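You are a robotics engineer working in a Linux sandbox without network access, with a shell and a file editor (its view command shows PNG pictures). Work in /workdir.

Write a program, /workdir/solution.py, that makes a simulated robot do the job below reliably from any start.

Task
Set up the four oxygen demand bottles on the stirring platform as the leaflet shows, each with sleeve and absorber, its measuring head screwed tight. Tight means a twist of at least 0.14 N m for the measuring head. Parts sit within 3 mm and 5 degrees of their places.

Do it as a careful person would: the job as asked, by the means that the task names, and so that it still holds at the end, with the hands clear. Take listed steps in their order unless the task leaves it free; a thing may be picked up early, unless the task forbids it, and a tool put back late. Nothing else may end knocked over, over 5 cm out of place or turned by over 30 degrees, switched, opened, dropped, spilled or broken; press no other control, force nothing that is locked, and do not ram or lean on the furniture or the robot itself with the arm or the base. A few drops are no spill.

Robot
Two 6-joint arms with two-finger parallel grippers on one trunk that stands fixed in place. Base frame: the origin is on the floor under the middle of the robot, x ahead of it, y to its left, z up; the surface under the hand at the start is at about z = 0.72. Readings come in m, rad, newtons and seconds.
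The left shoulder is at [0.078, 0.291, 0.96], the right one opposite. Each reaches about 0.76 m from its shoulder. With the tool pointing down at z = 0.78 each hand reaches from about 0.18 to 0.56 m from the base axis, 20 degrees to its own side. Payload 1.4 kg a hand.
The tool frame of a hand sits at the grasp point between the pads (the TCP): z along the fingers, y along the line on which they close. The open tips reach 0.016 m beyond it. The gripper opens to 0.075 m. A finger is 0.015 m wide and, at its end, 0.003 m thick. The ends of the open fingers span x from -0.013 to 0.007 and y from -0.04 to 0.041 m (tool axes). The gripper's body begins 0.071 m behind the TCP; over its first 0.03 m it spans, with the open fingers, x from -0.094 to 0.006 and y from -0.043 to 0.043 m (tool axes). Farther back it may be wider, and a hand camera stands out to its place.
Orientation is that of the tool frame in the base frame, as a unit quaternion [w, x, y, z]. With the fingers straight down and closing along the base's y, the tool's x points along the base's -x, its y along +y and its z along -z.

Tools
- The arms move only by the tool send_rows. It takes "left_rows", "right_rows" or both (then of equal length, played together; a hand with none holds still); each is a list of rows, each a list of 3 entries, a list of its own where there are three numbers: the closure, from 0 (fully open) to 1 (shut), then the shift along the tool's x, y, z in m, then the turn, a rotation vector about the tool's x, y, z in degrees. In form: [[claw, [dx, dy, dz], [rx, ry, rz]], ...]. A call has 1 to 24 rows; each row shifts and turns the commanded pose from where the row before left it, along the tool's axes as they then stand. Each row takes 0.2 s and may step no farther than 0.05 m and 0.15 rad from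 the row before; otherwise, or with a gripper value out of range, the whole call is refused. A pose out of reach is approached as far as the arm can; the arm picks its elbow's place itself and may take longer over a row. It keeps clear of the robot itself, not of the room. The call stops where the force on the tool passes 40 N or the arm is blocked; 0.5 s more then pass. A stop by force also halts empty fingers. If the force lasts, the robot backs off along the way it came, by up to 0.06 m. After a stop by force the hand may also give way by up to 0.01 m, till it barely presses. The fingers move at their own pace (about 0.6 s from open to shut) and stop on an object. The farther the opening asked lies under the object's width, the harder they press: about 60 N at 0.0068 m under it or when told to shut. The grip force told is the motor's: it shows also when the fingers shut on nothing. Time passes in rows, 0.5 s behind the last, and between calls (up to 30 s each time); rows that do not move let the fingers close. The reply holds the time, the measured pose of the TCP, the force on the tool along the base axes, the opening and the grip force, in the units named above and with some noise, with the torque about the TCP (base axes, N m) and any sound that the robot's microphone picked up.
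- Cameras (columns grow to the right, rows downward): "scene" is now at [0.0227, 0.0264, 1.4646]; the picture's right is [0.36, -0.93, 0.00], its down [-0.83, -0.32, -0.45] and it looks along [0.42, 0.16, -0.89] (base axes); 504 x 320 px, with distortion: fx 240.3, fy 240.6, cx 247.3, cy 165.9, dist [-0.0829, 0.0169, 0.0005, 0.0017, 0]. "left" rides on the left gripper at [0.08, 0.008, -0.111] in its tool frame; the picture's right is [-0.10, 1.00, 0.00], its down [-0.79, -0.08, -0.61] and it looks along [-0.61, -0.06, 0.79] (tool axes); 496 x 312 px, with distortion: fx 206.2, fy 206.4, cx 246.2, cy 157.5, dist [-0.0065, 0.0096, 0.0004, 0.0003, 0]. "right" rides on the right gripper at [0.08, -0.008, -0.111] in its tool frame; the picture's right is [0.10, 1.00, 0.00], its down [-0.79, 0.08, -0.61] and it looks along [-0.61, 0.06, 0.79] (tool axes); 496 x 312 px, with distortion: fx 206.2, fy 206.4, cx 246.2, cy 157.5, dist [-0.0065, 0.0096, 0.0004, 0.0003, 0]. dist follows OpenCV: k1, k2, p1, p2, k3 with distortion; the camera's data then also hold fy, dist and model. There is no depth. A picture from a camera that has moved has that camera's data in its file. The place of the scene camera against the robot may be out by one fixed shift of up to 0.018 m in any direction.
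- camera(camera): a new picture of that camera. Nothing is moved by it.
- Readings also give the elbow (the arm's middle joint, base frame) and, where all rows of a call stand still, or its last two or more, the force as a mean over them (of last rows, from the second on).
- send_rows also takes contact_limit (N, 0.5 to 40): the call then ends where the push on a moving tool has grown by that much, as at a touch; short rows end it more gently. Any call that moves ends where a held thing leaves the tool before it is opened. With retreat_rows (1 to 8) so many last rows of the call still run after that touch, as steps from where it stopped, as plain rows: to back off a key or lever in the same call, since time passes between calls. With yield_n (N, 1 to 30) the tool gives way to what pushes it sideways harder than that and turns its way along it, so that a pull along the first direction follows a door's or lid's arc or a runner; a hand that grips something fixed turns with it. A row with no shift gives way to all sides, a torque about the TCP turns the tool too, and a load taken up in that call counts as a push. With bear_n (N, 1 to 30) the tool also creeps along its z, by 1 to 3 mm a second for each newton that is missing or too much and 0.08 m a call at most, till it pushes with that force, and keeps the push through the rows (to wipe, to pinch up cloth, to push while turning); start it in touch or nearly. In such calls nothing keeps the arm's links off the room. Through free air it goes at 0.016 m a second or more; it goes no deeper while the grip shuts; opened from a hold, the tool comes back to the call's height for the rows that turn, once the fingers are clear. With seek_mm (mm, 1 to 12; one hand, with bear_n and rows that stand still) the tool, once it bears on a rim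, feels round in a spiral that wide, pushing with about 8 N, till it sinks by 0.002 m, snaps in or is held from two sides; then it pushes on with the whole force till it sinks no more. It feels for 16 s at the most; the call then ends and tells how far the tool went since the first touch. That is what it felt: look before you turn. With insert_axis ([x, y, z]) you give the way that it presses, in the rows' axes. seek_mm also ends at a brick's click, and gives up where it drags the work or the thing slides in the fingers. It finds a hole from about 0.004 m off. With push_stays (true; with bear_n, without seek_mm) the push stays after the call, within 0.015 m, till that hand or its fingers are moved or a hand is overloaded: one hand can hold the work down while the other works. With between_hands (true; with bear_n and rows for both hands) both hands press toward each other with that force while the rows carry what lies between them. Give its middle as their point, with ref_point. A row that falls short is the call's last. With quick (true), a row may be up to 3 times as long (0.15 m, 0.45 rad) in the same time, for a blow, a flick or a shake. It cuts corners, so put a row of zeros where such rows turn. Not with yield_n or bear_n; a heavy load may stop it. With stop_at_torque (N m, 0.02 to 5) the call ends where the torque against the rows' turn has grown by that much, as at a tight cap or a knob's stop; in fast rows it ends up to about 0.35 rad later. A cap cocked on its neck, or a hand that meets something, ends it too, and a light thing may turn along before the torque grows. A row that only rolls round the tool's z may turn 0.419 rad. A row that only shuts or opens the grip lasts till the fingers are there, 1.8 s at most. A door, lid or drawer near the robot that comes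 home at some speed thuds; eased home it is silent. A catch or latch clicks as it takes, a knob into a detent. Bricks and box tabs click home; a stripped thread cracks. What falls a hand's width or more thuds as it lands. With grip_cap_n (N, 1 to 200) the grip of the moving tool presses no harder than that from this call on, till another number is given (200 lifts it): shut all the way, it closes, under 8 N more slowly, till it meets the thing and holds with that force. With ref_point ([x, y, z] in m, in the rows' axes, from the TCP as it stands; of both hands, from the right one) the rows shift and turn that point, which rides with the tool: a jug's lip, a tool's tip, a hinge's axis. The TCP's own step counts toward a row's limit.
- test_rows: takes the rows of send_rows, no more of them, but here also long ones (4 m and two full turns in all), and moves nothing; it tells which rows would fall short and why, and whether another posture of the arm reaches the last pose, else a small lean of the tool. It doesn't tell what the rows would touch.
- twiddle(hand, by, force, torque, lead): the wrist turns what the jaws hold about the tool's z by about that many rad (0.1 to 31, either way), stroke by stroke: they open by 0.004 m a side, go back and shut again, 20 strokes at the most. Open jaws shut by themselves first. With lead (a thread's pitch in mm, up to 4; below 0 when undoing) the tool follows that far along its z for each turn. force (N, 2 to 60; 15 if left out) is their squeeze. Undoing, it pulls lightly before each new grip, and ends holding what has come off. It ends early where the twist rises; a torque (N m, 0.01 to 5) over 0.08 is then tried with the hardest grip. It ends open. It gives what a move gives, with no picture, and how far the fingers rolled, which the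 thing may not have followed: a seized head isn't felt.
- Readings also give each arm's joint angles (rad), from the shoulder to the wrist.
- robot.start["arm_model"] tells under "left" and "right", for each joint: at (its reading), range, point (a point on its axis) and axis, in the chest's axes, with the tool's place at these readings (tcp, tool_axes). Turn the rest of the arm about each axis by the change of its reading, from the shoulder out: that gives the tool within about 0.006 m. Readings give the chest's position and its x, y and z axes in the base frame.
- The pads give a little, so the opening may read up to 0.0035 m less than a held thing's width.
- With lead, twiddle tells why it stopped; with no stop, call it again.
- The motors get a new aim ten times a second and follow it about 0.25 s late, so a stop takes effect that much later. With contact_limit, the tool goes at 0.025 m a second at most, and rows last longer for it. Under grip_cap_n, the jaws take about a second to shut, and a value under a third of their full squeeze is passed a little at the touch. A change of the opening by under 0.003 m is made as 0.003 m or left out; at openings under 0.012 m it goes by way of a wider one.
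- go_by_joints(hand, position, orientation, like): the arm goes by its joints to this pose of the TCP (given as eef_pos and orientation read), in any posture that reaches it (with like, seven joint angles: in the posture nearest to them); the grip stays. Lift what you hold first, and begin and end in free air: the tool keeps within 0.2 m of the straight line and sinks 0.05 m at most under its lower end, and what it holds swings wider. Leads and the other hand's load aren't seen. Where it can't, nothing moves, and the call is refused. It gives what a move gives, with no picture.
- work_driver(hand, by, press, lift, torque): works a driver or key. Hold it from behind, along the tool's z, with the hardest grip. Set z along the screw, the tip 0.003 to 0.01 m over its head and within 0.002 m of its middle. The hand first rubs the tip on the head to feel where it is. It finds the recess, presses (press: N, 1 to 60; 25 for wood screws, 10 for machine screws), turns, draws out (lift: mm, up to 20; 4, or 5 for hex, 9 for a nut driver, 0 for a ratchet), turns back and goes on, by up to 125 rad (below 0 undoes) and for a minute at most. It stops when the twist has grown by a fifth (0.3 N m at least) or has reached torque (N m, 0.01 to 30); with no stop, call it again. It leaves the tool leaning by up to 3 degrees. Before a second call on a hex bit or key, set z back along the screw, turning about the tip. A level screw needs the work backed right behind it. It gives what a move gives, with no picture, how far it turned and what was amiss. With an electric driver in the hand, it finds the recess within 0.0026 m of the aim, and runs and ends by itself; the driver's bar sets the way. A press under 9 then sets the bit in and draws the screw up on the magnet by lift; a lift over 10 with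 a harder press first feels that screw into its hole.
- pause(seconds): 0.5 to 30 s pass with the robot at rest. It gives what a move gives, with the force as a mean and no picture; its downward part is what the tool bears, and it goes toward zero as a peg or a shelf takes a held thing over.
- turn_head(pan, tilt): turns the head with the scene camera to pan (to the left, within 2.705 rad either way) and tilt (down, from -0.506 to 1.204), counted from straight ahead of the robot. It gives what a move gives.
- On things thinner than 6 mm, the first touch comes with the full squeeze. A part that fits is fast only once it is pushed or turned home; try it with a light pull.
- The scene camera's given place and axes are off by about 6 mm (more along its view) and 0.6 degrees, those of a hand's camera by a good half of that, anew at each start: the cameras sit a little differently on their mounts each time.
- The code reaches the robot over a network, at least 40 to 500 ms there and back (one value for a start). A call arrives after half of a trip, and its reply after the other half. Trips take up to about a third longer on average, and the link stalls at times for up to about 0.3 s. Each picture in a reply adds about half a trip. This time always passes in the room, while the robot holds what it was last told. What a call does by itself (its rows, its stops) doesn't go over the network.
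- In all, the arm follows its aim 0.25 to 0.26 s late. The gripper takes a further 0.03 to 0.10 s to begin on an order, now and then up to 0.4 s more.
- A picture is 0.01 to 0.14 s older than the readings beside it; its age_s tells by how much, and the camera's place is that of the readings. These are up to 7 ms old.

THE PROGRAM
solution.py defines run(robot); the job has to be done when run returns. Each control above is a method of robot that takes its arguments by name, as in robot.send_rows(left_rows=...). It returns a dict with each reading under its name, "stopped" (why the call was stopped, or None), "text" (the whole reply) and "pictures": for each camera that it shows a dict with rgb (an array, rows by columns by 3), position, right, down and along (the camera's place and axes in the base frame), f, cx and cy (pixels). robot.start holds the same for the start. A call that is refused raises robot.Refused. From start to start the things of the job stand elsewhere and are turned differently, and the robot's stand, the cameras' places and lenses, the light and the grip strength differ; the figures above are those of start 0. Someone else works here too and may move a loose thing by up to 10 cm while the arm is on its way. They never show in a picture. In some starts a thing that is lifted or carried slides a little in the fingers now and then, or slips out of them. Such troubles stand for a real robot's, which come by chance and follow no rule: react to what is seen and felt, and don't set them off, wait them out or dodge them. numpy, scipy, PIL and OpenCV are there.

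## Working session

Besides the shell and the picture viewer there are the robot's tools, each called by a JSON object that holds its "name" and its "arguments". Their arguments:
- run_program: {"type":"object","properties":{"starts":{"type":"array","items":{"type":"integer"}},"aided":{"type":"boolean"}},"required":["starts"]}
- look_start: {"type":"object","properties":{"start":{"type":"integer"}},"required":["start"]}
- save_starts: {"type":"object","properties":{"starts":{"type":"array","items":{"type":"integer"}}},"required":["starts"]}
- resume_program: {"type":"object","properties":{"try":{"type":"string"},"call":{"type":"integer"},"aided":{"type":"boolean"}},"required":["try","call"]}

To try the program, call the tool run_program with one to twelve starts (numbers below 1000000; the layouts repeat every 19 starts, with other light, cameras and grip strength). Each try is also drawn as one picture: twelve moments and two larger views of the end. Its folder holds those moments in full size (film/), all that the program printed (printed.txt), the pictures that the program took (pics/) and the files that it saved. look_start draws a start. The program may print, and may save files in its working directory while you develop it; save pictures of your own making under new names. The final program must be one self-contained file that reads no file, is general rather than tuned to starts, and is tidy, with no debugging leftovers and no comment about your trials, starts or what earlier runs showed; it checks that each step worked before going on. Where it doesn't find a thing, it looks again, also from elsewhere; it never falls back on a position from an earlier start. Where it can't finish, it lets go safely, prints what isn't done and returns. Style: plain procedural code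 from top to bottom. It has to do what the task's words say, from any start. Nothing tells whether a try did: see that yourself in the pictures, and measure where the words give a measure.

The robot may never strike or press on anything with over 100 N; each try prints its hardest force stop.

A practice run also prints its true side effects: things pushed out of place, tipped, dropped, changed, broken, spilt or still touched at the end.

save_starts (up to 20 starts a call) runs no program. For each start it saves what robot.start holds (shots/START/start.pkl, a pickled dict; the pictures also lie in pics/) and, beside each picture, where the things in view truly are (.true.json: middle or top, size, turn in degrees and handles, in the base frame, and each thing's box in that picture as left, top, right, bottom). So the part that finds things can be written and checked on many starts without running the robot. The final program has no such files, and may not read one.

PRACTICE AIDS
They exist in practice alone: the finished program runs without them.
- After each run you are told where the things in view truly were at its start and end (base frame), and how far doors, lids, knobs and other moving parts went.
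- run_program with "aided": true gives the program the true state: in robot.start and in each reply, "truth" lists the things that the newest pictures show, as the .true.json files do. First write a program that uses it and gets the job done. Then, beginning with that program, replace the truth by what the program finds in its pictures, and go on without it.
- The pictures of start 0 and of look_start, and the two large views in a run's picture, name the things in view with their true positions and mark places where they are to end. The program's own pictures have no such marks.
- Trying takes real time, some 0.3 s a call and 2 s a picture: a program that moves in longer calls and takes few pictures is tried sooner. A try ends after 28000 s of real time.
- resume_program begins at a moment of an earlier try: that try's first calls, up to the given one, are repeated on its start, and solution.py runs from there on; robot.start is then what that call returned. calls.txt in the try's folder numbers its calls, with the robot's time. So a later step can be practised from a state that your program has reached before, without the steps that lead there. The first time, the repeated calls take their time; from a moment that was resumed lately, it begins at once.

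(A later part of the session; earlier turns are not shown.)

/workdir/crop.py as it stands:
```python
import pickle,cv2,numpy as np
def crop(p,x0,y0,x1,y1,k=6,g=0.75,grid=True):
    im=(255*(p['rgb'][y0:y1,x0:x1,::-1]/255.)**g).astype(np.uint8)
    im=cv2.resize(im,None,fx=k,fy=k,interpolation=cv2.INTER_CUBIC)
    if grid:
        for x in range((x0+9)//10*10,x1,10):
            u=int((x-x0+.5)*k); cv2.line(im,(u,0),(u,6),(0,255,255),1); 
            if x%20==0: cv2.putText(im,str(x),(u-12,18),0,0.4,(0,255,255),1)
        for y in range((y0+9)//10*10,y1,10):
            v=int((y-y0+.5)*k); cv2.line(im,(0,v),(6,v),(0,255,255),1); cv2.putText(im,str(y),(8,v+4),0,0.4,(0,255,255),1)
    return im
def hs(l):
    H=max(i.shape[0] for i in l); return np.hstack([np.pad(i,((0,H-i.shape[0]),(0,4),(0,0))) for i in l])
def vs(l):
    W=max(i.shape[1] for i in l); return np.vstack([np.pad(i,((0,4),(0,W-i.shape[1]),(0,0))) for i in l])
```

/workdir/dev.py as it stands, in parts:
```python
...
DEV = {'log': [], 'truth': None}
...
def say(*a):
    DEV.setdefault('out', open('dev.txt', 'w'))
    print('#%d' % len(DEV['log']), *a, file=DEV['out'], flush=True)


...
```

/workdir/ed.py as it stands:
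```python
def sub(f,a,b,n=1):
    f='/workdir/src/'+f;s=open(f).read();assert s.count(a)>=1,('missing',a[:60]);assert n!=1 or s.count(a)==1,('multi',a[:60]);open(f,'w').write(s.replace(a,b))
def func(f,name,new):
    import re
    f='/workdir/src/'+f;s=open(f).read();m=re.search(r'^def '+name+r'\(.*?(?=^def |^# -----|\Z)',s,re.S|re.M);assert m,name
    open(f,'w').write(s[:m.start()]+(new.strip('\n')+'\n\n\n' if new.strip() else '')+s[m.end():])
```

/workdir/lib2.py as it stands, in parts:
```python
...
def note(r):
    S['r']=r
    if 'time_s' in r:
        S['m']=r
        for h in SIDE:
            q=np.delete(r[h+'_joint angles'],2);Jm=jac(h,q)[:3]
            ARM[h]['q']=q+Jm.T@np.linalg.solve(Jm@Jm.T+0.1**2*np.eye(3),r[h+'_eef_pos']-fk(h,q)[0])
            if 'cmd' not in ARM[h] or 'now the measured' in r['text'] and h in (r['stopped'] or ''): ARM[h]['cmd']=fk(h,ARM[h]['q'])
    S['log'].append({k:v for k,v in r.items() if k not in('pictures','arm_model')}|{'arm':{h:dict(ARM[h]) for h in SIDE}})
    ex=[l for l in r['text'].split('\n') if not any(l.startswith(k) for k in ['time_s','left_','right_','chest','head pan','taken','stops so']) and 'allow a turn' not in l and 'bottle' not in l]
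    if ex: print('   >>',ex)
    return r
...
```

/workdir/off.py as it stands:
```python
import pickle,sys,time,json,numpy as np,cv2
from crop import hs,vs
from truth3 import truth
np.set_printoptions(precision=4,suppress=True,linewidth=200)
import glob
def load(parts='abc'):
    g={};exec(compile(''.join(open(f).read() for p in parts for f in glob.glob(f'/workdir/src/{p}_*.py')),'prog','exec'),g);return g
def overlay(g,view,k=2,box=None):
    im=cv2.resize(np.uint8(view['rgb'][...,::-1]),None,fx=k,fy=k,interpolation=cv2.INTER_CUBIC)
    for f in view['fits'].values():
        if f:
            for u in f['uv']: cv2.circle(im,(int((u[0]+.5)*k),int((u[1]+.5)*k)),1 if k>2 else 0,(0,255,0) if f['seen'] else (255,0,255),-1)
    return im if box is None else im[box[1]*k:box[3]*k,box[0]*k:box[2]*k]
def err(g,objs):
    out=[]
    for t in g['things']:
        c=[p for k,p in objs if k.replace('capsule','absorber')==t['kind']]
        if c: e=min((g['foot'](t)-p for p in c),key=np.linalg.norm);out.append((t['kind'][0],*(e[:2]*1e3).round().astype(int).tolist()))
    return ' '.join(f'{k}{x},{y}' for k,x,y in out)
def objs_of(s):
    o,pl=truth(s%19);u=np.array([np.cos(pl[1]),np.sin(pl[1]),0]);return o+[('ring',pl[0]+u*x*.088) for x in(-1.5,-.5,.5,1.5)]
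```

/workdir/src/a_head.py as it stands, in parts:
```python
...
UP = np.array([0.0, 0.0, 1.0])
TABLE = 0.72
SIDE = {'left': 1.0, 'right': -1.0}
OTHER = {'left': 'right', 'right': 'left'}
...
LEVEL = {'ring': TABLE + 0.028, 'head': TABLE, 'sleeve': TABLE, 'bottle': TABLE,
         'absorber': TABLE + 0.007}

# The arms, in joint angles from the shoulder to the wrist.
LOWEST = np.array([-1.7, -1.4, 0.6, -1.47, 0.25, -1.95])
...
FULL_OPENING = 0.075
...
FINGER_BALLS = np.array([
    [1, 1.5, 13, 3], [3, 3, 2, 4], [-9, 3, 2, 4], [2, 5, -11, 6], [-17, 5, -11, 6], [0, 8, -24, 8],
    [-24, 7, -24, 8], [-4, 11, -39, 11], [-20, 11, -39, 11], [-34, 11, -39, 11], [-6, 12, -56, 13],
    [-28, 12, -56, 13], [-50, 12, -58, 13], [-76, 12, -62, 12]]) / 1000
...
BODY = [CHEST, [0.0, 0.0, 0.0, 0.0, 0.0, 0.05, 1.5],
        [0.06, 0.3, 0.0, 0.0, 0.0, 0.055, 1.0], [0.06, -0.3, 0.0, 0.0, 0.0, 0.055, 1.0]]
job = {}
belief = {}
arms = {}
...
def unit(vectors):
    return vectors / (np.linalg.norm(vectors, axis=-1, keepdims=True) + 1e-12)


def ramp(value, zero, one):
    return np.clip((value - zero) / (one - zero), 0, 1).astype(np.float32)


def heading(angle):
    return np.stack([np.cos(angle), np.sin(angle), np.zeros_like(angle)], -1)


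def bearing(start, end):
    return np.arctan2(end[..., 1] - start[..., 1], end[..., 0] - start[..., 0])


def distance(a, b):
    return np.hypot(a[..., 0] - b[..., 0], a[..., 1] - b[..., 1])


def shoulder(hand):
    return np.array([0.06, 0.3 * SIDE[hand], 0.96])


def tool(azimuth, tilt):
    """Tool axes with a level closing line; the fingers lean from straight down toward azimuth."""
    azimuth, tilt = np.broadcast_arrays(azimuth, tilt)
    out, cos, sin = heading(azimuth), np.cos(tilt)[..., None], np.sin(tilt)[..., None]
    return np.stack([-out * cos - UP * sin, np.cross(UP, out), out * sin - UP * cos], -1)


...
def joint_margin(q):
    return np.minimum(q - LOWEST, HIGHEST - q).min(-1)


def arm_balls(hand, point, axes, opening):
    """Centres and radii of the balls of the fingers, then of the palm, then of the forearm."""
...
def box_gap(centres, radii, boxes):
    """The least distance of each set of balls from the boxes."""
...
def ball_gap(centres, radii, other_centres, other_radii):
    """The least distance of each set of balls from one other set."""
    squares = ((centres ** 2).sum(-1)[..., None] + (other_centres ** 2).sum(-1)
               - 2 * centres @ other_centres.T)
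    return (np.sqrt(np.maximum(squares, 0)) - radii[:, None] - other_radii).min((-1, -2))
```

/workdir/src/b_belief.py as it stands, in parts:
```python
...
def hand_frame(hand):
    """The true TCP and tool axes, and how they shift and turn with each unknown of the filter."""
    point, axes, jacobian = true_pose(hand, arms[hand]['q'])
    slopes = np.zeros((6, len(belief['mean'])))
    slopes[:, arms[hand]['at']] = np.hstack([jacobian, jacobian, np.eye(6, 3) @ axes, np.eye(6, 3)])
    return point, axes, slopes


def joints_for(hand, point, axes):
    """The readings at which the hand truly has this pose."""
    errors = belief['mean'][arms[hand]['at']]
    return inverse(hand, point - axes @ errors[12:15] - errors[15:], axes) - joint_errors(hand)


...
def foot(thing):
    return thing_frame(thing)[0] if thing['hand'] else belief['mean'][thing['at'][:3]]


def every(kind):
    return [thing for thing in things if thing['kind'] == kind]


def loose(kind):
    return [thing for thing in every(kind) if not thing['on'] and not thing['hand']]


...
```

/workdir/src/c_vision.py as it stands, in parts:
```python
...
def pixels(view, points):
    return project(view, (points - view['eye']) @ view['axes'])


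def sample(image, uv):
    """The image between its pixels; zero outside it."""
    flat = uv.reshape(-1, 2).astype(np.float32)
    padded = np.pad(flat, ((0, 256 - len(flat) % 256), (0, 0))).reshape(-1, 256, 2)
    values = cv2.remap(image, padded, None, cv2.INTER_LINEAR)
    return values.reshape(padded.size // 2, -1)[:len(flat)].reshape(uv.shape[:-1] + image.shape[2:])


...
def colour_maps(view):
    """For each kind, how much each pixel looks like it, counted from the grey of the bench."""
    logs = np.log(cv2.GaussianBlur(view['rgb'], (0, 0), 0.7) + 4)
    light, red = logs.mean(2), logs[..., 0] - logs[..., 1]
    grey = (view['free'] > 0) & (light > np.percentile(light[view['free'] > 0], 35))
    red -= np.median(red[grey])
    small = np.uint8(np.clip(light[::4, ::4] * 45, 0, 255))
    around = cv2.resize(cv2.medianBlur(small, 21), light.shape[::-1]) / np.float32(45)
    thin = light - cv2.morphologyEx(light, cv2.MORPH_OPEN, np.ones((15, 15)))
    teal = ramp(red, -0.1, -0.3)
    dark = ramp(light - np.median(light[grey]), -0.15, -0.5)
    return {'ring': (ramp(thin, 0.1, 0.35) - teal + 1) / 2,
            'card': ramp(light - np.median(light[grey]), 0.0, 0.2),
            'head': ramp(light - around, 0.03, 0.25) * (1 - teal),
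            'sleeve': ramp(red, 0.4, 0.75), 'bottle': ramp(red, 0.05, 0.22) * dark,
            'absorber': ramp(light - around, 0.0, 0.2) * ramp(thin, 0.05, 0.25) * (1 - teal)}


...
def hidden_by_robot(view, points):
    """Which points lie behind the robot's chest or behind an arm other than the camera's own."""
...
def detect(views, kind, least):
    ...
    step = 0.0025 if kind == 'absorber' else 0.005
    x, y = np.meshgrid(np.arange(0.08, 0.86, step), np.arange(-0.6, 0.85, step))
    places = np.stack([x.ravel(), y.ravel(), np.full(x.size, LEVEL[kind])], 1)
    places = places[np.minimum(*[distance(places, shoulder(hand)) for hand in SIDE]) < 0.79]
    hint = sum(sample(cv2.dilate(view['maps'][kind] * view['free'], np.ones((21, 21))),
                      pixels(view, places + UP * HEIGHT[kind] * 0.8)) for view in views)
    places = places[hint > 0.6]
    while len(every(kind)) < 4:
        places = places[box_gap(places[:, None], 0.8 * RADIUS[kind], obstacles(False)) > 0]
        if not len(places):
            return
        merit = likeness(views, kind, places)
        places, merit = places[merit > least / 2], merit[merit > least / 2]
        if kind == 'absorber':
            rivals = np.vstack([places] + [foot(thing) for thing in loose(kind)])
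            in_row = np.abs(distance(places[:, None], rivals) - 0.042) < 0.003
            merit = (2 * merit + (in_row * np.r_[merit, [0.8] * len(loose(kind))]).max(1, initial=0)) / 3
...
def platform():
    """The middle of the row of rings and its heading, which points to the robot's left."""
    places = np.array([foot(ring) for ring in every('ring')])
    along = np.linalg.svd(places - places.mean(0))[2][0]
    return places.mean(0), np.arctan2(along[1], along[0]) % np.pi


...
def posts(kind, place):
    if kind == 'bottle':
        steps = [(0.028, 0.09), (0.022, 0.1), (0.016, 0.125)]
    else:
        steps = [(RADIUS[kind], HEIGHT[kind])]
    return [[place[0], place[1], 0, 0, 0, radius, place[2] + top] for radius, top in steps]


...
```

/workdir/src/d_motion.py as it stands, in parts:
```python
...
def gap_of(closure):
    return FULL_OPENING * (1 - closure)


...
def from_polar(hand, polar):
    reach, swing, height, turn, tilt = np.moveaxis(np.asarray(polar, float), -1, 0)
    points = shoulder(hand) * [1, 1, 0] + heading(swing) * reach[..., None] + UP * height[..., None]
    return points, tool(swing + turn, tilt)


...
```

```bash
cd /workdir && python3 - <<'E'
from ed import *
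sub('c_vision.py',"(light > np.percentile(","(light >= np.percentile(")
func('c_vision.py','obstacles','''
def obstacles(clear_at=(), with_robot=True):
    """Boxes for the leaflet, the platform, the robot's body and what stands, but for some places."""
    boxes = job['leaflet'] + (BODY if with_robot else [])
    if len(every('ring')) == 4:
        middle, angle = platform()
        boxes = boxes + [[middle[0], middle[1], angle, 0.185, 0.055, 0.0, LEVEL['ring']]]
    for thing in things:
        if not thing['hand'] and all(distance(foot(thing), place) > 0.02 for place in clear_at):
            boxes = boxes + posts(thing['kind'], foot(thing))
    return boxes
''')
sub('c_vision.py',"obstacles(False)","obstacles((), False)")
sub('a_head.py','''# The arms, in joint''','''# How a part is held: the closure beforehand, the squeeze, the opening that it then reads, its
# weight, and how far above the grip the hand is clear of it.
GRIP = {kind: dict(zip(('claw', 'squeeze', 'width', 'weight', 'hover'), values)) for kind, values in {
    'bottle': (0.0, 40, 0.055, 2.5, 0.08), 'sleeve': (0.3, 5, 0.0164, 0.0, 0.035),
    'absorber': (0.5, 10, 0.011, 0.0, 0.035), 'head': (0.0, 40, 0.051, 0.6, 0.05)}.items()}

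# What a part goes onto; the height of its foot over that thing's foot when it is clear of it, at
# its rim, to be let go and at rest; and how far from the middle it may be lowered.
FIT = {kind: dict(zip(('on', 'clear', 'rim', 'let go', 'rest', 'aside'), values)) for kind, values in {
    'bottle': ('ring', 0.014, 0.014, -0.002, 0.0, 0.0013),
    'sleeve': ('bottle', 0.125, 0.125, 0.09, 0.091, 0.0012),
    'absorber': ('sleeve', 0.046, 0.046, 0.011, 0.004, 0.0007),
    'head': ('bottle', 0.145, 0.128, 0.116, 0.119, 0.001)}.items()}
SCREWED_HEIGHT, THREAD_TURN, THREAD_LEAD = 0.111, 4 * np.pi, 0.004 / (2 * np.pi)

# The arms, in joint''')
s=open('dev.py').read().replace("    DEV.setdefault('out', open('dev.txt', 'w'))\n","    if 'out' not in DEV:\n        DEV['out'] = open('dev.txt', 'w')\n");open('dev.py','w').write(s)
E
cat > src/e_plan.py <<'E'
# ---------------------------------------------------------------- planning

TILTS = np.radians(np.arange(-25, 80, 5))
TURNS = np.radians(np.arange(-104, 105, 8))
DETOUR = 4.0


def grip_pose(kind, place, azimuth, tilt):
    """The hand's pose for gripping a part that stands here; small parts go between the tips."""
    azimuth, tilt = np.broadcast_arrays(azimuth, tilt)
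    axes, cos, sin = tool(azimuth, tilt), np.cos(tilt)[..., None], np.sin(tilt)[..., None]
    if kind in ('bottle', 'head'):
        return place + UP * np.full_like(cos, 0.077 if kind == 'bottle' else 0.038), axes
    touch = axes[..., 0] * (0.0067 * sin - 0.002 * cos) + axes[..., 2] * 0.012
    tips = np.maximum(0.016 * cos + 0.0067 * sin, 0.016 * cos - 0.004 * sin)
    return place - touch * [1, 1, 0] + UP * (tips + (0.039 if kind == 'sleeve' else 0.038)), axes


def strain(hand, points, axes, opening, boxes, rise):
    """A cost for working at each pose; infinite where the hand doesn't fit in or doesn't reach."""
    margin = np.minimum(*[joint_margin(joints_for(hand, points + UP * z, axes)) for z in (0, rise)])
    cost, within = np.full(margin.shape, np.inf), margin > 0.005
    centres, radii = arm_balls(hand, points[within], axes[within], opening)
    above = centres[..., 2] - radii - TABLE
    gap = np.minimum(box_gap(centres, radii, boxes), above.min(-1))
    over_racks = above[:, 2 * len(FINGER_BALLS):].min(-1)
    cost[within] = np.where(gap > 0.003, 4 * np.exp(-gap / 0.008) + ramp(over_racks, 0.035, 0.01)
                            + np.exp(-margin[within] / 0.1), np.inf)
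    return cost


def grip_costs(kind, place, boxes):
    """The cost of gripping a part at this place, by hand, tilt and turn."""
    costs = []
    for hand in SIDE:
        points, axes = grip_pose(kind, place, bearing(shoulder(hand), place) + TURNS, TILTS[:, None])
        costs.append(strain(hand, points, axes, gap_of(GRIP[kind]['claw']), boxes,
                            max(GRIP[kind]['hover'], 0.05)))
    return np.array(costs) + 0.4 * TURNS ** 2 + 0.4 * (TILTS[:, None] - 0.45) ** 2


def best_carry(start, start_costs, end, end_costs):
    """The cheapest hand, tilt and azimuths for carrying a part upright between two places."""
    total = start_costs.min(-1) + end_costs.min(-1)
    best = np.unravel_index(total.argmin(), total.shape)
    hand = list(SIDE)[best[0]]
    return {'cost': total.min(), 'hand': hand, 'tilt': TILTS[best[1]], 'end': end,
            'take': bearing(shoulder(hand), start) + TURNS[start_costs[best].argmin()],
            'give': bearing(shoulder(hand), end) + TURNS[end_costs[best].argmin()]}


def part_on(support, kind):
    return next((thing for thing in every(kind) if thing['on'] is support), None)


def vacant(kind):
    """What still waits for a part of this kind, from the side farthest from where those stand."""
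    supports = [thing for thing in every(FIT[kind]['on'])
                if (thing['on'] or kind == 'bottle') and not part_on(thing, kind)]
    return sorted(supports, key=lambda thing: foot(thing)[1], reverse=kind in ('absorber', 'head'))


def next_carry(kind):
    """The part to take next, so that the others can follow, its support and how to carry it."""
    parts, supports, filled, carries = loose(kind), vacant(kind), [], []
    for support in supports[:len(parts)]:
        end = foot(support) + UP * FIT[kind]['let go']
        gone = [foot(part) for part in parts if filled]
        there = grip_costs(kind, end, obstacles(gone + [end]) + filled)
        carries.append([])
        for part in parts:
            here = grip_costs(kind, foot(part), obstacles(gone + [foot(part)]) + filled)
            carry = best_carry(foot(part), here, end, there)
            carry['least'] = min(carry['cost'], here.min() + there.min() + DETOUR,
                                 100 if filled else 1000) + 3 * part.get('failures', 0) * (not filled)
            carry['direct'] = carry['cost'] < here.min() + there.min() + DETOUR
            carries[-1].append(carry)
        filled = filled + posts(kind, end)
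    order = min(itertools.permutations(range(len(parts)), len(carries)),
                key=lambda order: sum(row[i]['least'] for row, i in zip(carries, order)))
    return parts[order[0]], supports[0], carries[0][order[0]]


def bare_spots(view):
    """Places among the parts at which the scene picture shows nothing but the bench."""
    x, y = np.meshgrid(np.arange(0.22, 0.75, 0.035), np.arange(-0.3, 0.6, 0.035))
    spots = np.stack([x.ravel(), y.ravel(), np.full(x.size, TABLE)], 1)
    spots = spots[[cv2.pointPolygonTest(job['bench'], tuple(spot[:2]), True) > -0.03 for spot in spots]]
    spots = spots[box_gap(spots[:, None], 0.05, obstacles()) > 0]
    disc = np.vstack([heading(np.arange(16) * np.pi / 8) * r for r in (0.01, 0.02, 0.03, 0.04)])
    light = np.log(cv2.GaussianBlur(view['rgb'].mean(2), (0, 0), 1) + 4)
    rough = np.abs(light - cv2.GaussianBlur(light, (0, 0), 2.5))
    roughness = sample(rough, pixels(view, spots[:, None] + disc)).max(1)
    plain = roughness < max(np.percentile(roughness, 25) * 1.5, 0.02)
    return spots[plain & ~hidden_by_robot(view, spots[:, None] + disc).any(1)]


def plan_detour(part, view, end, later):
    """How to carry a part to a bare spot, from which it can go on to its end among later boxes."""
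    kind, start = part['kind'], foot(part)
    here = grip_costs(kind, start, obstacles([start]))
    there = grip_costs(kind, end, later([start, end]))
    best = {'cost': np.inf}
    spots = bare_spots(view)
    for spot in spots[np.argsort(distance(spots, start) + 1.5 * distance(spots, end))[:70]]:
        carry = best_carry(start, here, spot, grip_costs(kind, spot, obstacles([start])))
        if carry['cost'] < best['cost'] and distance(spot, start) > 0.03:
            carry['cost'] += best_carry(spot, grip_costs(kind, spot, later([start])), end, there)['cost']
            best = min(best, carry, key=lambda option: option['cost'])
    return best


def with_bottles_in(clear_at):
    """The obstacles as they will be once the bottles stand in the rings."""
    boxes = obstacles(list(clear_at) + [foot(bottle) for bottle in loose('bottle')])
    for ring in every('ring'):
        if all(distance(foot(ring), place) > 0.02 for place in clear_at):
            boxes = boxes + posts('bottle', foot(ring))
    return boxes


def shut_in(part):
    """Whether the bottles, once in the rings, will be badly in the way of taking this part."""
    now, later = [grip_costs(part['kind'], foot(part), boxes([foot(part)])).min()
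                  for boxes in (obstacles, with_bottles_in)]
    return later > now + 2.5


def viewpoint(hand, spot, beside=None):
    """A free pose from which the hand's camera sees a spot, well aside of another eye if given."""
    grid = np.meshgrid(np.arange(0.2, 0.62, 0.04), bearing(shoulder(hand), spot) + TURNS * 0.7,
                       np.arange(0.88, 1.05, 0.04), 0, np.arange(0.0, 1.1, 0.2))
    polar = np.stack([values.ravel() for values in grid], 1)
    polar[:, 3] = (bearing(from_polar(hand, polar)[0], spot) - polar[:, 1] + np.pi) % (2 * np.pi) - np.pi
    points, axes = from_polar(hand, polar)
    place, turn = arms[hand]['mount']
    rays = points + axes @ place - spot
    right, down, along = -np.einsum('ni,nij->jn', rays, axes @ turn)
    merit = 1 / (np.linalg.norm(rays, axis=1) + 0.1) * (1 - 0.1 * polar[:, 3] ** 2)
    if beside is not None:
        merit *= np.linalg.norm(np.cross(unit(rays), unit(beside - spot)), axis=1) ** 2
    merit *= ((np.abs(right) < 0.2 * along) & (np.abs(down) < 0.45 * along) & (along > 0.19)
              & (unit(rays)[:, 2] > 0.15) & (joint_margin(joints_for(hand, points, axes)) > 0.05))
    best = np.argsort(-merit)[:min(np.count_nonzero(merit), 600)]
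    centres, radii = arm_balls(hand, points[best], axes[best], FULL_OPENING)
    other = arm_balls(OTHER[hand], *hand_frame(OTHER[hand])[:2], arms[OTHER[hand]]['opening'])
    free = ((box_gap(centres, radii, obstacles()) > 0.035) & (ball_gap(centres, radii, *other) > 0.05)
            & ((centres[..., 2] - radii).min(-1) > TABLE + 0.13))
    sight = spot + unit(rays[best])[:, None] * np.arange(0.035, 0.3, 0.015)[:, None]
    width = np.zeros(sight.shape[1])
    room = np.minimum(box_gap(sight, width, obstacles([spot])), ball_gap(sight, width, *other))
    merit = merit[best] * free * (0.1 + ramp(room, -0.005, 0.015))
    return (points[best[merit.argmax()]], axes[best[merit.argmax()]]) if merit.any() else None


def turning_pose(head, azimuth, tilt, height):
    """The hand's pose for gripping a head on its bottle; the higher the grip, the shorter it is."""
    axes = tool(azimuth, tilt)
    return foot(head) + UP * height - axes[..., 2] * (height - 0.038) / 2, axes


def turning_costs(hand, head, height):
    """The cost of gripping a head on its bottle, by tilt and turn."""
    points, axes = turning_pose(head, bearing(shoulder(hand), foot(head)) + TURNS, TILTS[:, None], height)
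    return strain(hand, points, axes, gap_of(0.15), obstacles([foot(head)]), 0.035)


def plan_strokes(head):
    """The hand, tilt and azimuths that give the longest easy stroke for running a head down."""
    best = (-np.inf, None)
    for hand in SIDE:
        costs = turning_costs(hand, head, 0.038) + 0.2 * TURNS ** 2 + 0.3 * np.abs(TILTS[:, None])
        for steps in range(2, 16):
            worst = np.lib.stride_tricks.sliding_window_view(costs, steps + 1, 1).max(-1)
            tilt, last = np.unravel_index(worst.argmin(), worst.shape)
            azimuths = bearing(shoulder(hand), foot(head)) + TURNS[[last + steps, last]]
            option = (1.2 * np.log(steps) - worst.min(), (hand, TILTS[tilt], *azimuths))
            best = max(best, option, key=lambda option: option[0])
    return best[1]


def holding_pose(bottle, azimuth, tilt):
    axes = tool(azimuth, tilt)
    return foot(bottle) + UP * 0.077 - axes[..., 2] * 0.008, axes


def plan_tightening(head):
    """Poses for one hand to hold the bottle while the other turns the head by 24 degrees."""
    best = (np.inf, None)
    for hand in SIDE:
        holder, place = OTHER[hand], foot(head)
        grid = np.meshgrid(bearing(shoulder(holder), place) + TURNS, np.radians([66, 70, 74, 78, 82]))
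        azimuths, tilts = [values.ravel() for values in grid]
        points, axes = holding_pose(head['on'], azimuths, tilts)
        holds = strain(holder, points, axes, gap_of(0.1), obstacles([place]), 0.1)
        costs = turning_costs(hand, head, 0.048)
        within = np.isfinite(costs)
        turns = bearing(shoulder(hand), place) + TURNS
        poses = [part[within] for part in turning_pose(head, turns, TILTS[:, None], 0.048)]
        balls = arm_balls(hand, *poses, gap_of(0.2))
        for i in np.argsort(holds):
            if holds[i] >= best[0]:
                break
            gap = ball_gap(*balls, *arm_balls(holder, points[i], axes[i], GRIP['bottle']['width']))
            total = costs + holds[i]
            total[within] += np.where(gap > 0.004, 4 * np.exp(-gap / 0.012), np.inf)
            worst = np.lib.stride_tricks.sliding_window_view(total, 4, 1).max(-1)
            tilt, last = np.unravel_index(worst.argmin(), worst.shape)
            option = (worst.min(), (hand, TILTS[tilt], *turns[[last + 3, last]], azimuths[i], tilts[i]))
            best = min(best, option, key=lambda option: option[0])
    return best[1]


E
cat > t25.py <<'E'
# planner on all layouts, true map
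from sim import *
import off
def world(n):
    g=load('abcde');s=Sim(n);g['job'].update(leaflet=[],random=np.random.default_rng(0));g['begin_belief']();g['take_readings'](s.start)
    for h in s.arm: g['arms'][h]['mount']=s.arm[h]['mount']
    g['job']['overview']=v=g['new_view']('scene',pickle.load(open(f'shots/{n}/start.pkl','rb'))['pictures']['scene'])
    for o in s.objs: g['add_thing'](o['kind'],o['p'])
    g['job']['leaflet']=g['find_leaflet'](v);return g,s
ex={}
for n in map(int,sys.argv[1:]):
    g,s=world(n);globals().update({k:v for k,v in g.items() if k[0]!='_' and k!='s'});t0=time.time();D=np.degrees
    b=job['leaflet'][0];ex[n]={'leaflet':[*(np.array(b[:2])-heading(b[2]-np.pi/2)[:2]*.1),b[2]]}
    out=['shut:'+''.join(t['kind'][0] for t in things if t['kind'] in('sleeve','head','absorber') and shut_in(t))]
    for kind in FIT:
        o=[]
        while vacant(kind):
            p,sup,c=next_carry(kind);o.append(f"{c['hand'][0]}{D(c['tilt']):.0f}:{c['cost']:.1f}" if c['direct'] else f"R{c['least']:.1f}")
            belief['mean'][p['at'][:3]]=foot(sup)+UP*FIT[kind]['rest'];p['on']=sup
            if kind=='head':
                a=plan_strokes(p);belief['mean'][p['at'][2]]-=.008;b=plan_tightening(p)
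                o[-1]+=f"[{a[0][0]}{D(a[1]):.0f} {D(a[2]-a[3]):.0f} "+(f"{b[0][0]}{D(b[1]):.0f}]" if b else 'NONE]')
        out.append(' '.join(o))
    print(n,' | '.join(out),round(time.time()-t0))
if len(ex)==19: json.dump(ex,open('extra.json','w'))
E
python3 t25.py $(seq 0 18)
```

```text
0 shut: | l40:0.1 l35:0.2 l35:0.3 l50:0.5 | l40:0.2 l35:0.1 l30:0.1 l25:0.2 | l30:0.1 l30:0.1 l35:0.1 l45:0.1 | l30:0.3[l30 112 NONE] l35:0.6[l30 104 l25] r60:3.1[l40 96 l35] r45:0.5[r65 80 l45] 7
1 shut: | l30:0.0 l40:0.4 l40:0.6 l20:0.4 | l25:0.0 l15:0.3 l25:0.1 l25:0.1 | l20:0.3 l20:0.3 r50:0.3 l25:0.1 | l30:0.3[l20 120 NONE] l40:0.6[l15 120 NONE] r50:0.5[l20 120 l5] r40:0.3[l25 120 l35] 9
2 shut: | l50:0.2 l60:0.7 l45:0.8 R1000.0 | r35:0.1 l45:0.2 l45:0.2 l45:0.2 | l45:0.6 l45:0.6 r50:0.3 r40:0.1 | l45:0.4[l65 112 NONE] l60:3.4[l50 80 l45] r50:0.6[r60 80 r55] r40:0.3[r55 88 r35] 6
3 shut: | l45:0.1 l50:0.3 l35:0.5 l30:0.3 | r25:0.1 l35:0.1 l30:0.1 l25:0.1 | l35:0.3 l35:0.3 l35:0.3 r30:0.1 | l40:0.3[l30 112 l20] r50:0.5[l30 120 l25] r40:0.3[r50 88 r35] r35:0.4[r35 120 r25] 8
4 shut: | r60:0.6 l30:0.1 l35:0.2 l35:0.3 | r0:1.1 l25:0.2 r25:0.0 l10:0.2 | l30:0.2 l30:0.2 l30:0.2 l35:0.1 | r40:0.3[l10 120 r45] r25:0.3[l25 120 l5] r35:0.3[r25 112 r10] r35:0.4[r10 120 l35] 10
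5 shut: | l25:0.0 l35:0.3 l35:0.3 l55:0.7 | r35:0.1 l30:0.3 l40:0.1 l25:0.3 | l20:0.3 l20:0.4 r45:0.3 l25:0.0 | l35:0.3[l20 120 NONE] l25:0.6[l20 120 l10] r45:0.5[l25 120 l10] r40:0.4[l30 120 l35] 8
6 shut: | l35:0.0 l30:0.2 l50:0.5 l55:0.6 | r35:0.1 l30:0.0 l35:0.5 l30:0.1 | l20:0.3 l30:0.3 l35:0.3 r35:0.0 | l45:0.4[l25 112 l10] l45:0.8[l25 120 l20] r45:0.4[l35 112 l25] r40:0.4[r60 88 l40] 8
7 shut: | l25:0.0 l40:0.3 l50:1.1 l10:0.5 | l25:0.0 l30:0.1 l35:1.1 l25:0.1 | l20:0.3 l25:0.2 l25:0.0 r35:0.1 | l35:0.3[l20 120 r75] l45:0.8[l20 120 l10] r45:0.3[l25 120 l15] r35:0.3[l30 120 l35] 9
8 shut: | l25:0.0 l30:0.2 l35:0.3 l40:0.5 | l20:0.3 r40:0.2 l20:0.1 l-25:2.3 | l20:0.2 l30:0.2 l30:0.2 l25:0.1 | l35:0.3[l20 120 r70] r50:0.5[l20 120 l10] r40:0.3[l25 120 l15] r35:0.3[l30 120 l35] 8
9 shut: | l65:0.6 l55:0.4 l45:0.3 l40:0.3 | r40:0.1 r55:0.4 l45:0.2 l40:0.1 | l40:0.6 l45:0.6 r50:0.6 r45:0.1 | l45:0.3[l60 112 r75] l50:1.2[r70 72 l45] r50:0.6[r65 72 r45] r55:1.8[r60 72 r45] 5
10 shut: | l30:0.0 l35:0.3 l30:0.2 l35:0.3 | r25:0.0 l30:0.1 l15:0.3 l10:0.7 | l30:0.2 l30:0.2 l30:0.1 l35:0.1 | l35:0.4[l15 120 l5] r40:0.3[l25 120 l10] r25:0.4[l30 120 l20] r35:1.4[r15 120 l35] 8
11 shut: | l35:0.0 l30:0.1 l25:0.5 l25:0.2 | r50:0.2 r25:0.1 l30:0.3 l50:0.5 | l30:0.3 l30:0.2 l30:0.2 l40:0.1 | l45:0.3[l15 120 l5] r40:0.3[l25 120 l10] r35:0.4[l30 120 r25] r35:0.4[r20 120 l40] 8
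12 shut: | l25:0.0 l50:0.4 l30:0.5 l20:0.4 | l30:0.0 l30:0.1 l35:0.9 l25:0.1 | l20:0.2 l20:0.3 l20:0.3 r40:0.1 | l45:0.4[l20 120 NONE] l25:0.6[l20 120 l10] r50:0.5[l25 120 l10] r40:0.4[l30 120 l35] 9
13 shut: | l25:0.0 l40:0.3 l35:0.4 l20:0.4 | r55:1.1 r30:0.1 l25:0.1 l15:0.4 | l20:0.3 r45:0.3 r35:0.1 r25:0.0 | l30:0.3[l5 120 r70] r45:0.4[l20 120 l5] r35:0.3[l20 120 l5] r35:0.3[l15 112 l35] 10
14 shut: | l20:0.0 l35:0.3 l35:0.4 l15:0.4 | r30:0.1 l25:0.3 l20:0.5 l10:0.5 | l15:0.3 r55:0.4 r40:0.1 r30:0.0 | l25:0.3[l5 120 r75] l20:0.6[l20 120 l5] r40:0.3[l20 120 l5] r35:0.3[l15 112 l30] 10
15 shut: | l65:0.6 l35:0.3 l30:0.2 l35:0.3 | r35:0.1 l35:0.1 l30:0.0 l20:0.2 | l30:0.2 l30:0.2 l35:0.2 r30:0.0 | l35:0.3[l30 120 l15] r45:0.4[l30 120 l25] r40:1.1[r50 80 l30] r30:0.5[r35 120 r25] 8
16 shut: | l40:0.1 l35:0.2 l40:0.3 l40:0.4 | r25:0.0 l35:0.1 l25:0.3 l25:0.1 | l25:0.2 l30:0.2 l35:0.2 r25:0.0 | l40:0.3[l30 112 r50] r50:0.5[l30 112 l25] r30:0.3[r25 104 r25] r20:0.5[r15 120 r10] 9
17 shut: | l15:0.3 l30:0.2 l35:0.2 l35:0.4 | r25:0.1 l25:0.2 l30:0.2 l0:1.1 | l20:0.2 l20:0.2 r35:0.2 r25:0.0 | l5:0.9[l10 120 l5] r45:0.3[l20 120 l5] r35:0.3[l25 120 l10] r30:0.4[l30 120 l35] 11
18 shut: | l25:0.7 l30:0.3 l10:0.8 l25:0.4 | r55:0.6 l25:0.0 l10:0.8 l0:1.1 | l30:0.1 l30:0.1 l30:0.1 l30:0.0 | l60:3.3[l5 120 l5] l40:0.5[l10 120 l5] l30:0.3[l25 120 l15] r55:2.6[l35 112 l35] 8
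```

```bash
cd /workdir && python3 - <<'E'
from ed import *
import pickle
d=pickle.load(open('shots/0/start.pkl','rb'));print([j['range'] for j in d['arm_model']['left']['joints']] if 'joints' in d['arm_model']['left'] else d['arm_model']['left'])
sub('e_plan.py',"np.arange(-25, 80, 5)","np.arange(-25, 91, 5)")
E
python3 t25.py 0 1 2 5 12; python3 t18.py | sed -n '1,3p;6p;13p' | cut -c1-150
```

```text
{'at': [0.45728, 0.12462, 0.0, 1.66801, 1.34495, 1.5776, 0.4564], 'range': [[-2.58309, 3.01942], [-1.53589, 2.05949], [0.0, 0.0], [0.03491, 3.05433], [-1.53589, 1.53589], [0.03491, 3.10669], [-2.05949, 2.05949]], 'point': [[0.06, 0.3, -0.0409], [0.0779, 0.2911, 0.0], [0.0779, 0.2911, 0.0], [0.1074, 0.2767, 0.262], [0.3336, 0.1653, 0.2666], [0.3694, 0.1477, 0.1928], [0.3342, 0.1653, 0.1573]], 'axis': [[0.0, 0.0, -1.0], [0.4416, 0.8972, 0.0], [0.0, 0.0, 0.0], [0.4416, 0.8972, 0.0], [0.4416, 0.8972, 0.0], [0.8972, -0.4416, 0.004], [-0.0067, -0.0044, 1.0]], 'slides': [False, False, False, False, False, False, False], 'tcp': [0.291, 0.1659, 0.026], 'tool_axes': [[-1.0, 0.0009, -0.0067], [0.0008, 1.0, 0.0044], [0.0067, 0.0044, -1.0]]}
0 shut: | l40:0.1 l35:0.2 l35:0.3 l50:0.5 | l40:0.2 l35:0.1 l30:0.1 l25:0.2 | l30:0.1 l30:0.1 l35:0.1 l45:0.1 | l30:0.3[l30 112 r85] l35:0.6[l30 104 l25] r60:3.1[l40 96 l35] r45:0.5[r65 80 l45] 8
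1 shut: | l30:0.0 l40:0.4 l40:0.6 l20:0.4 | l25:0.0 l15:0.3 l25:0.1 l25:0.1 | l20:0.3 l20:0.3 r50:0.3 l25:0.1 | l30:0.3[l20 120 NONE] l40:0.6[l15 120 NONE] r50:0.5[l20 120 l5] r40:0.3[l25 120 l35] 10
2 shut: | l50:0.2 l60:0.7 l45:0.8 R1000.0 | r35:0.1 l45:0.2 l45:0.2 l45:0.2 | l45:0.6 l45:0.6 r50:0.3 r40:0.1 | l45:0.4[l65 112 r90] l60:3.4[l50 80 l45] r50:0.6[r60 80 r55] r40:0.3[r55 88 r35] 6
5 shut: | l25:0.0 l35:0.3 l35:0.3 l55:0.7 | r35:0.1 l30:0.3 l40:0.1 l25:0.3 | l20:0.3 l20:0.4 r45:0.3 l25:0.0 | l35:0.3[l20 120 r85] l25:0.6[l20 120 l10] r45:0.5[l25 120 l10] r40:0.4[l30 120 l35] 9
12 shut: | l25:0.0 l50:0.4 l30:0.5 l20:0.4 | l30:0.0 l30:0.1 l35:0.9 l25:0.1 | l20:0.2 l20:0.3 l20:0.3 r40:0.1 | l45:0.4[l20 120 NONE] l25:0.6[l20 120 l10] r50:0.5[l25 120 l10] r40:0.4[l30 120 l35] 9
0 .60/.59 L[5 18 78 .825 42 40] R[15 96 74 .825 -62 40] | .55/.64 L[1 -18 82 .825 66 70] R[11 12 78 .825 -38 30] | .52/.69 L[1 -18 82 .825 42 60] R[11
1 .43/.55 L[11 0 78 .825 26 30] R[20 66 74 .825 50 0] | .40/.63 L[4 -24 74 .825 90 80] R[20 -6 74 .825 -22 0] | .40/.70 L[0 -24 70 .795 58 70] R[1 12 
2 .64/.57 L[11 -24 78 .825 2 30] R[11 84 74 .825 -70 50] | .61/.63 L[4 -30 78 .825 42 50] R[4 0 78 .825 -46 40] | .60/.69 L[1 -30 82 .825 26 60] R[5 -
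5 .49/.56 L[11 24 78 .825 50 30] R[19 90 74 .825 -102 30] | .45/.61 L[5 18 78 .825 42 40] R[13 12 74 .825 26 0] | .42/.68 L[1 12 70 .795 34 60] R[19 6
12 .48/.56 L[11 0 78 .825 26 30] R[19 90 74 .825 -102 30] | .45/.63 L[3 -18 78 .825 58 50] R[12 12 74 .825 34 0] | .43/.69 L[1 12 70 .795 34 60] R[12 
```

```bash
cd /workdir && for r in 012 013 014 015 016 018; do echo "== $r"; tail -14 runs/${r}_start3/printed.txt | cut -c1-230 | tail -8; done; cat e15.py; grep -h -o "[^\\n]\{0,200\}allow a turn[^\\n]\{0,100\}" -r runs/01*/printed.txt | head -2
```

```text
== 012
   >> ['stopped in row 7 (right hand): the arm was blocked; the commanded pose is now the measured one']
11 12 # 136 [(0.1, -0.0, 0.0), (0.03, 0.0, 0.0), (0.01, 0.0, 0.0), (0.0, 0.0, -0.0), (0.02, -0.0, 0.0)] 1.1 [('ttle', 16.0, 1, 0.748), ('head', 163.0, 1, 0.859)]
   >> ['stopped in row 4 (right hand): the arm was blocked; the commanded pose is now the measured one']
   >> ['stopped in row 8 (right hand): the arm was blocked; the commanded pose is now the measured one']
   >> ['stopped in row 7 (right hand): the arm was blocked; the commanded pose is now the measured one']
   >> ['stopped in row 8 (right hand): the arm was blocked; the commanded pose is now the measured one']
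   >> ['stopped in row 8 (right hand): the arm was blocked; the commanded pose is now the measured one']
12 16 # 147 [(0.0, 0.0, 0.0), (-0.01, 0.0, -0.0), (-0.01, 0.0, -0.0), (-0.02, 0.0, -0.0), (-0.02, 0.0, -0.0)] 0.0 [('ttle', -39.0, 0, 0.748), ('head', 106.0, 0, 0.859)]
== 013
ff6 t 433.1 [-0.8 -2.7 -2.6] [-0.5  0.6 -0.1] [-4.8, -1.8, 2.2] [0.16, 0.0, -0.1] [('ttle', -126.0, 0, 0.748), ('head', 30.0, 0, 0.859)]
dir [-2.9278 -2.85   -8.4017]
bear t 436.5 [ 0.2  1.9 -4. ] [ 3.7 -2.9  0.6] [0.9, 1.4, 10.1] [0.04, 0.32, -0.05] [('ttle', -125.0, 2, 0.748), ('head', 31.0, 2, 0.859)]
pause t 438.4 [ 0.8  3.6 -4.7] [ 5.  -3.9  0.9] [0.7, 1.4, 12.4] [-0.06, 0.4, -0.07] [('ttle', -125.0, 2, 0.748), ('head', 31.0, 2, 0.859)]
   >> ['stopped in row 12 (right hand): the arm was blocked; the commanded pose is now the measured one']
bear2 t 442.2 [ 1.2 11.7 -0.4] [ 8.6 -6.1  1.8] [-0.7, 0.2, 0.5] [0.12, 0.08, 0.06] [('ttle', -125.0, 3, 0.747), ('head', 31.0, 3, 0.859)]
pause t 444.1 [ 1.3 11.7 -0.3] [ 8.6 -6.2  1.8] [-0.1, 0.9, -0.3] [0.11, 0.04, -0.01] [('ttle', -125.0, 3, 0.747), ('head', 31.0, 3, 0.859)]
still t 445.4 [ 1.3 11.7 -0.3] [ 8.6 -6.2  1.8] [-1.5, 0.0, 0.4] [0.1, 0.03, 0.0] [('ttle', -125.0, 3, 0.747), ('head', 31.0, 3, 0.859)]
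== 014
20 e [ 0.   5.2  3.3 -2.3  0.4  0.2] 0.06 6.2 [2.3, -0.3, 20.7]
22 e [ 0.2  5.7  3.9 -2.8  0.4  0.2] 0.067 6.8 [1.5, 0.2, 22.6]
24 e [ 0.1  6.2  4.2 -3.1  0.5  0.2] 0.073 7.3 [1.4, -0.5, 24.2]
26 e [-0.   6.7  4.6 -3.5  0.5  0.2] 0.079 7.8 [-0.2, -0.6, 25.0]
28 e [ 0.   7.4  4.6 -3.6  0.5  0.2] 0.084 8.4 [-1.1, 0.1, 27.2]
30 e [ 0.   7.8  5.1 -3.9  0.3  0.2] 0.09 9.0 [2.6, -0.1, 29.1]
32 e [ 0.1  8.3  4.8 -3.6  0.3  0.2] 0.093 9.5 [1.4, -2.2, 29.2]
34 e [-0.2  8.5  5.2 -4.3  0.4  0.1] 0.096 9.5 [2.3, -0.3, 30.1]
== 015
9 12 # 167 [ 0.179 10.943 -1.311 -0.837] [0.037 0.893 0.181 0.205] [-120.0, 28.0] 148.0 0 51.5
10 16 # 186 [ 0.204 13.7   -1.451 -1.041] [0.032 1.642 0.207 0.113] [-162.0, -17.0] 145.0 0 51.6
11 16 # 200 [ 0.184 15.571 -0.934 -1.165] [0.049 1.238 0.295 0.156] [153.0, -63.0] 144.0 0 52.1
12 19 # 218 [ 0.189 16.471 -1.006 -1.361] [0.02  1.05  0.349 0.154] [108.0, -108.0] 144.0 0 51.8
13 19 # 235 [ 0.253 18.386 -1.76  -1.213] [0.058 1.571 0.352 0.157] [70.0, -153.0] 137.0 0 52.3
14 4 # 252 [ 0.081  2.571 -0.701 -0.734] [0.017 1.09  0.11  0.171] [24.0, 160.0] 136.0 0 51.6
   >> ['left hand out of reach, approached as far as the arm can: row 15 (row 15: joint 4 at its end (1 is at the shoulder); short by 0.009 m and 0.035 rad)']
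   >> ['right hand out of reach, approached as far as the arm can: row 24 (row 24: joint 4 at its end (1 is at the shoulder); short by 0.021 m and 0.035 rad)']
== 016
dict_keys(['stopped', 'text', 'every row is in reach', 'pictures'])
== 018
def run(robot):
    for h in SIDE: CAL[h]=CAL[h]*0
    init(robot)
    def go(h,r,psi,z,tilt,daz=0):
        q=ik(h,base(h)*[1,1,0]+[r*np.cos(psi),r*np.sin(psi),z],tool(psi+daz,tilt));q0=ARM[h]['q'];n=int(abs(q-q0).max()/0.1)+1
        follow(h,[q0+(q-q0)*(i+1)/n for i in range(n)]+[q])
    for h in SIDE: go(h,0.24,SIDE[h]*1.4,1.03,0.15)
    for pan,tilt in [(0.15,1.05),(0.6,1.05)]:
        note(robot.turn_head(pan=pan,tilt=tilt)); snap('scene')
    for h in SIDE:
        s=SIDE[h]
        for r,psi,z,t,d in ([(0.26,0.6,1.02,0.25,0),(0.26,-0.3,1.0,0.25,0),(0.40,-0.7,0.97,0.3,0.7),(0.36,0.1,0.97,0.6,-0.6)] if h=='left' else [(0.26,0.0,1.02,0.25,0),(0.30,0.7,1.0,0.25,0),(0.42,0.9,0.97,0.3,-0.7),(0.36,0.2,0.97,0.6,0.6)]):
            go(h,r,psi,z,t,d);snap(h)
        go(h,0.24,s*1.4,1.03,0.15)
    save()
```

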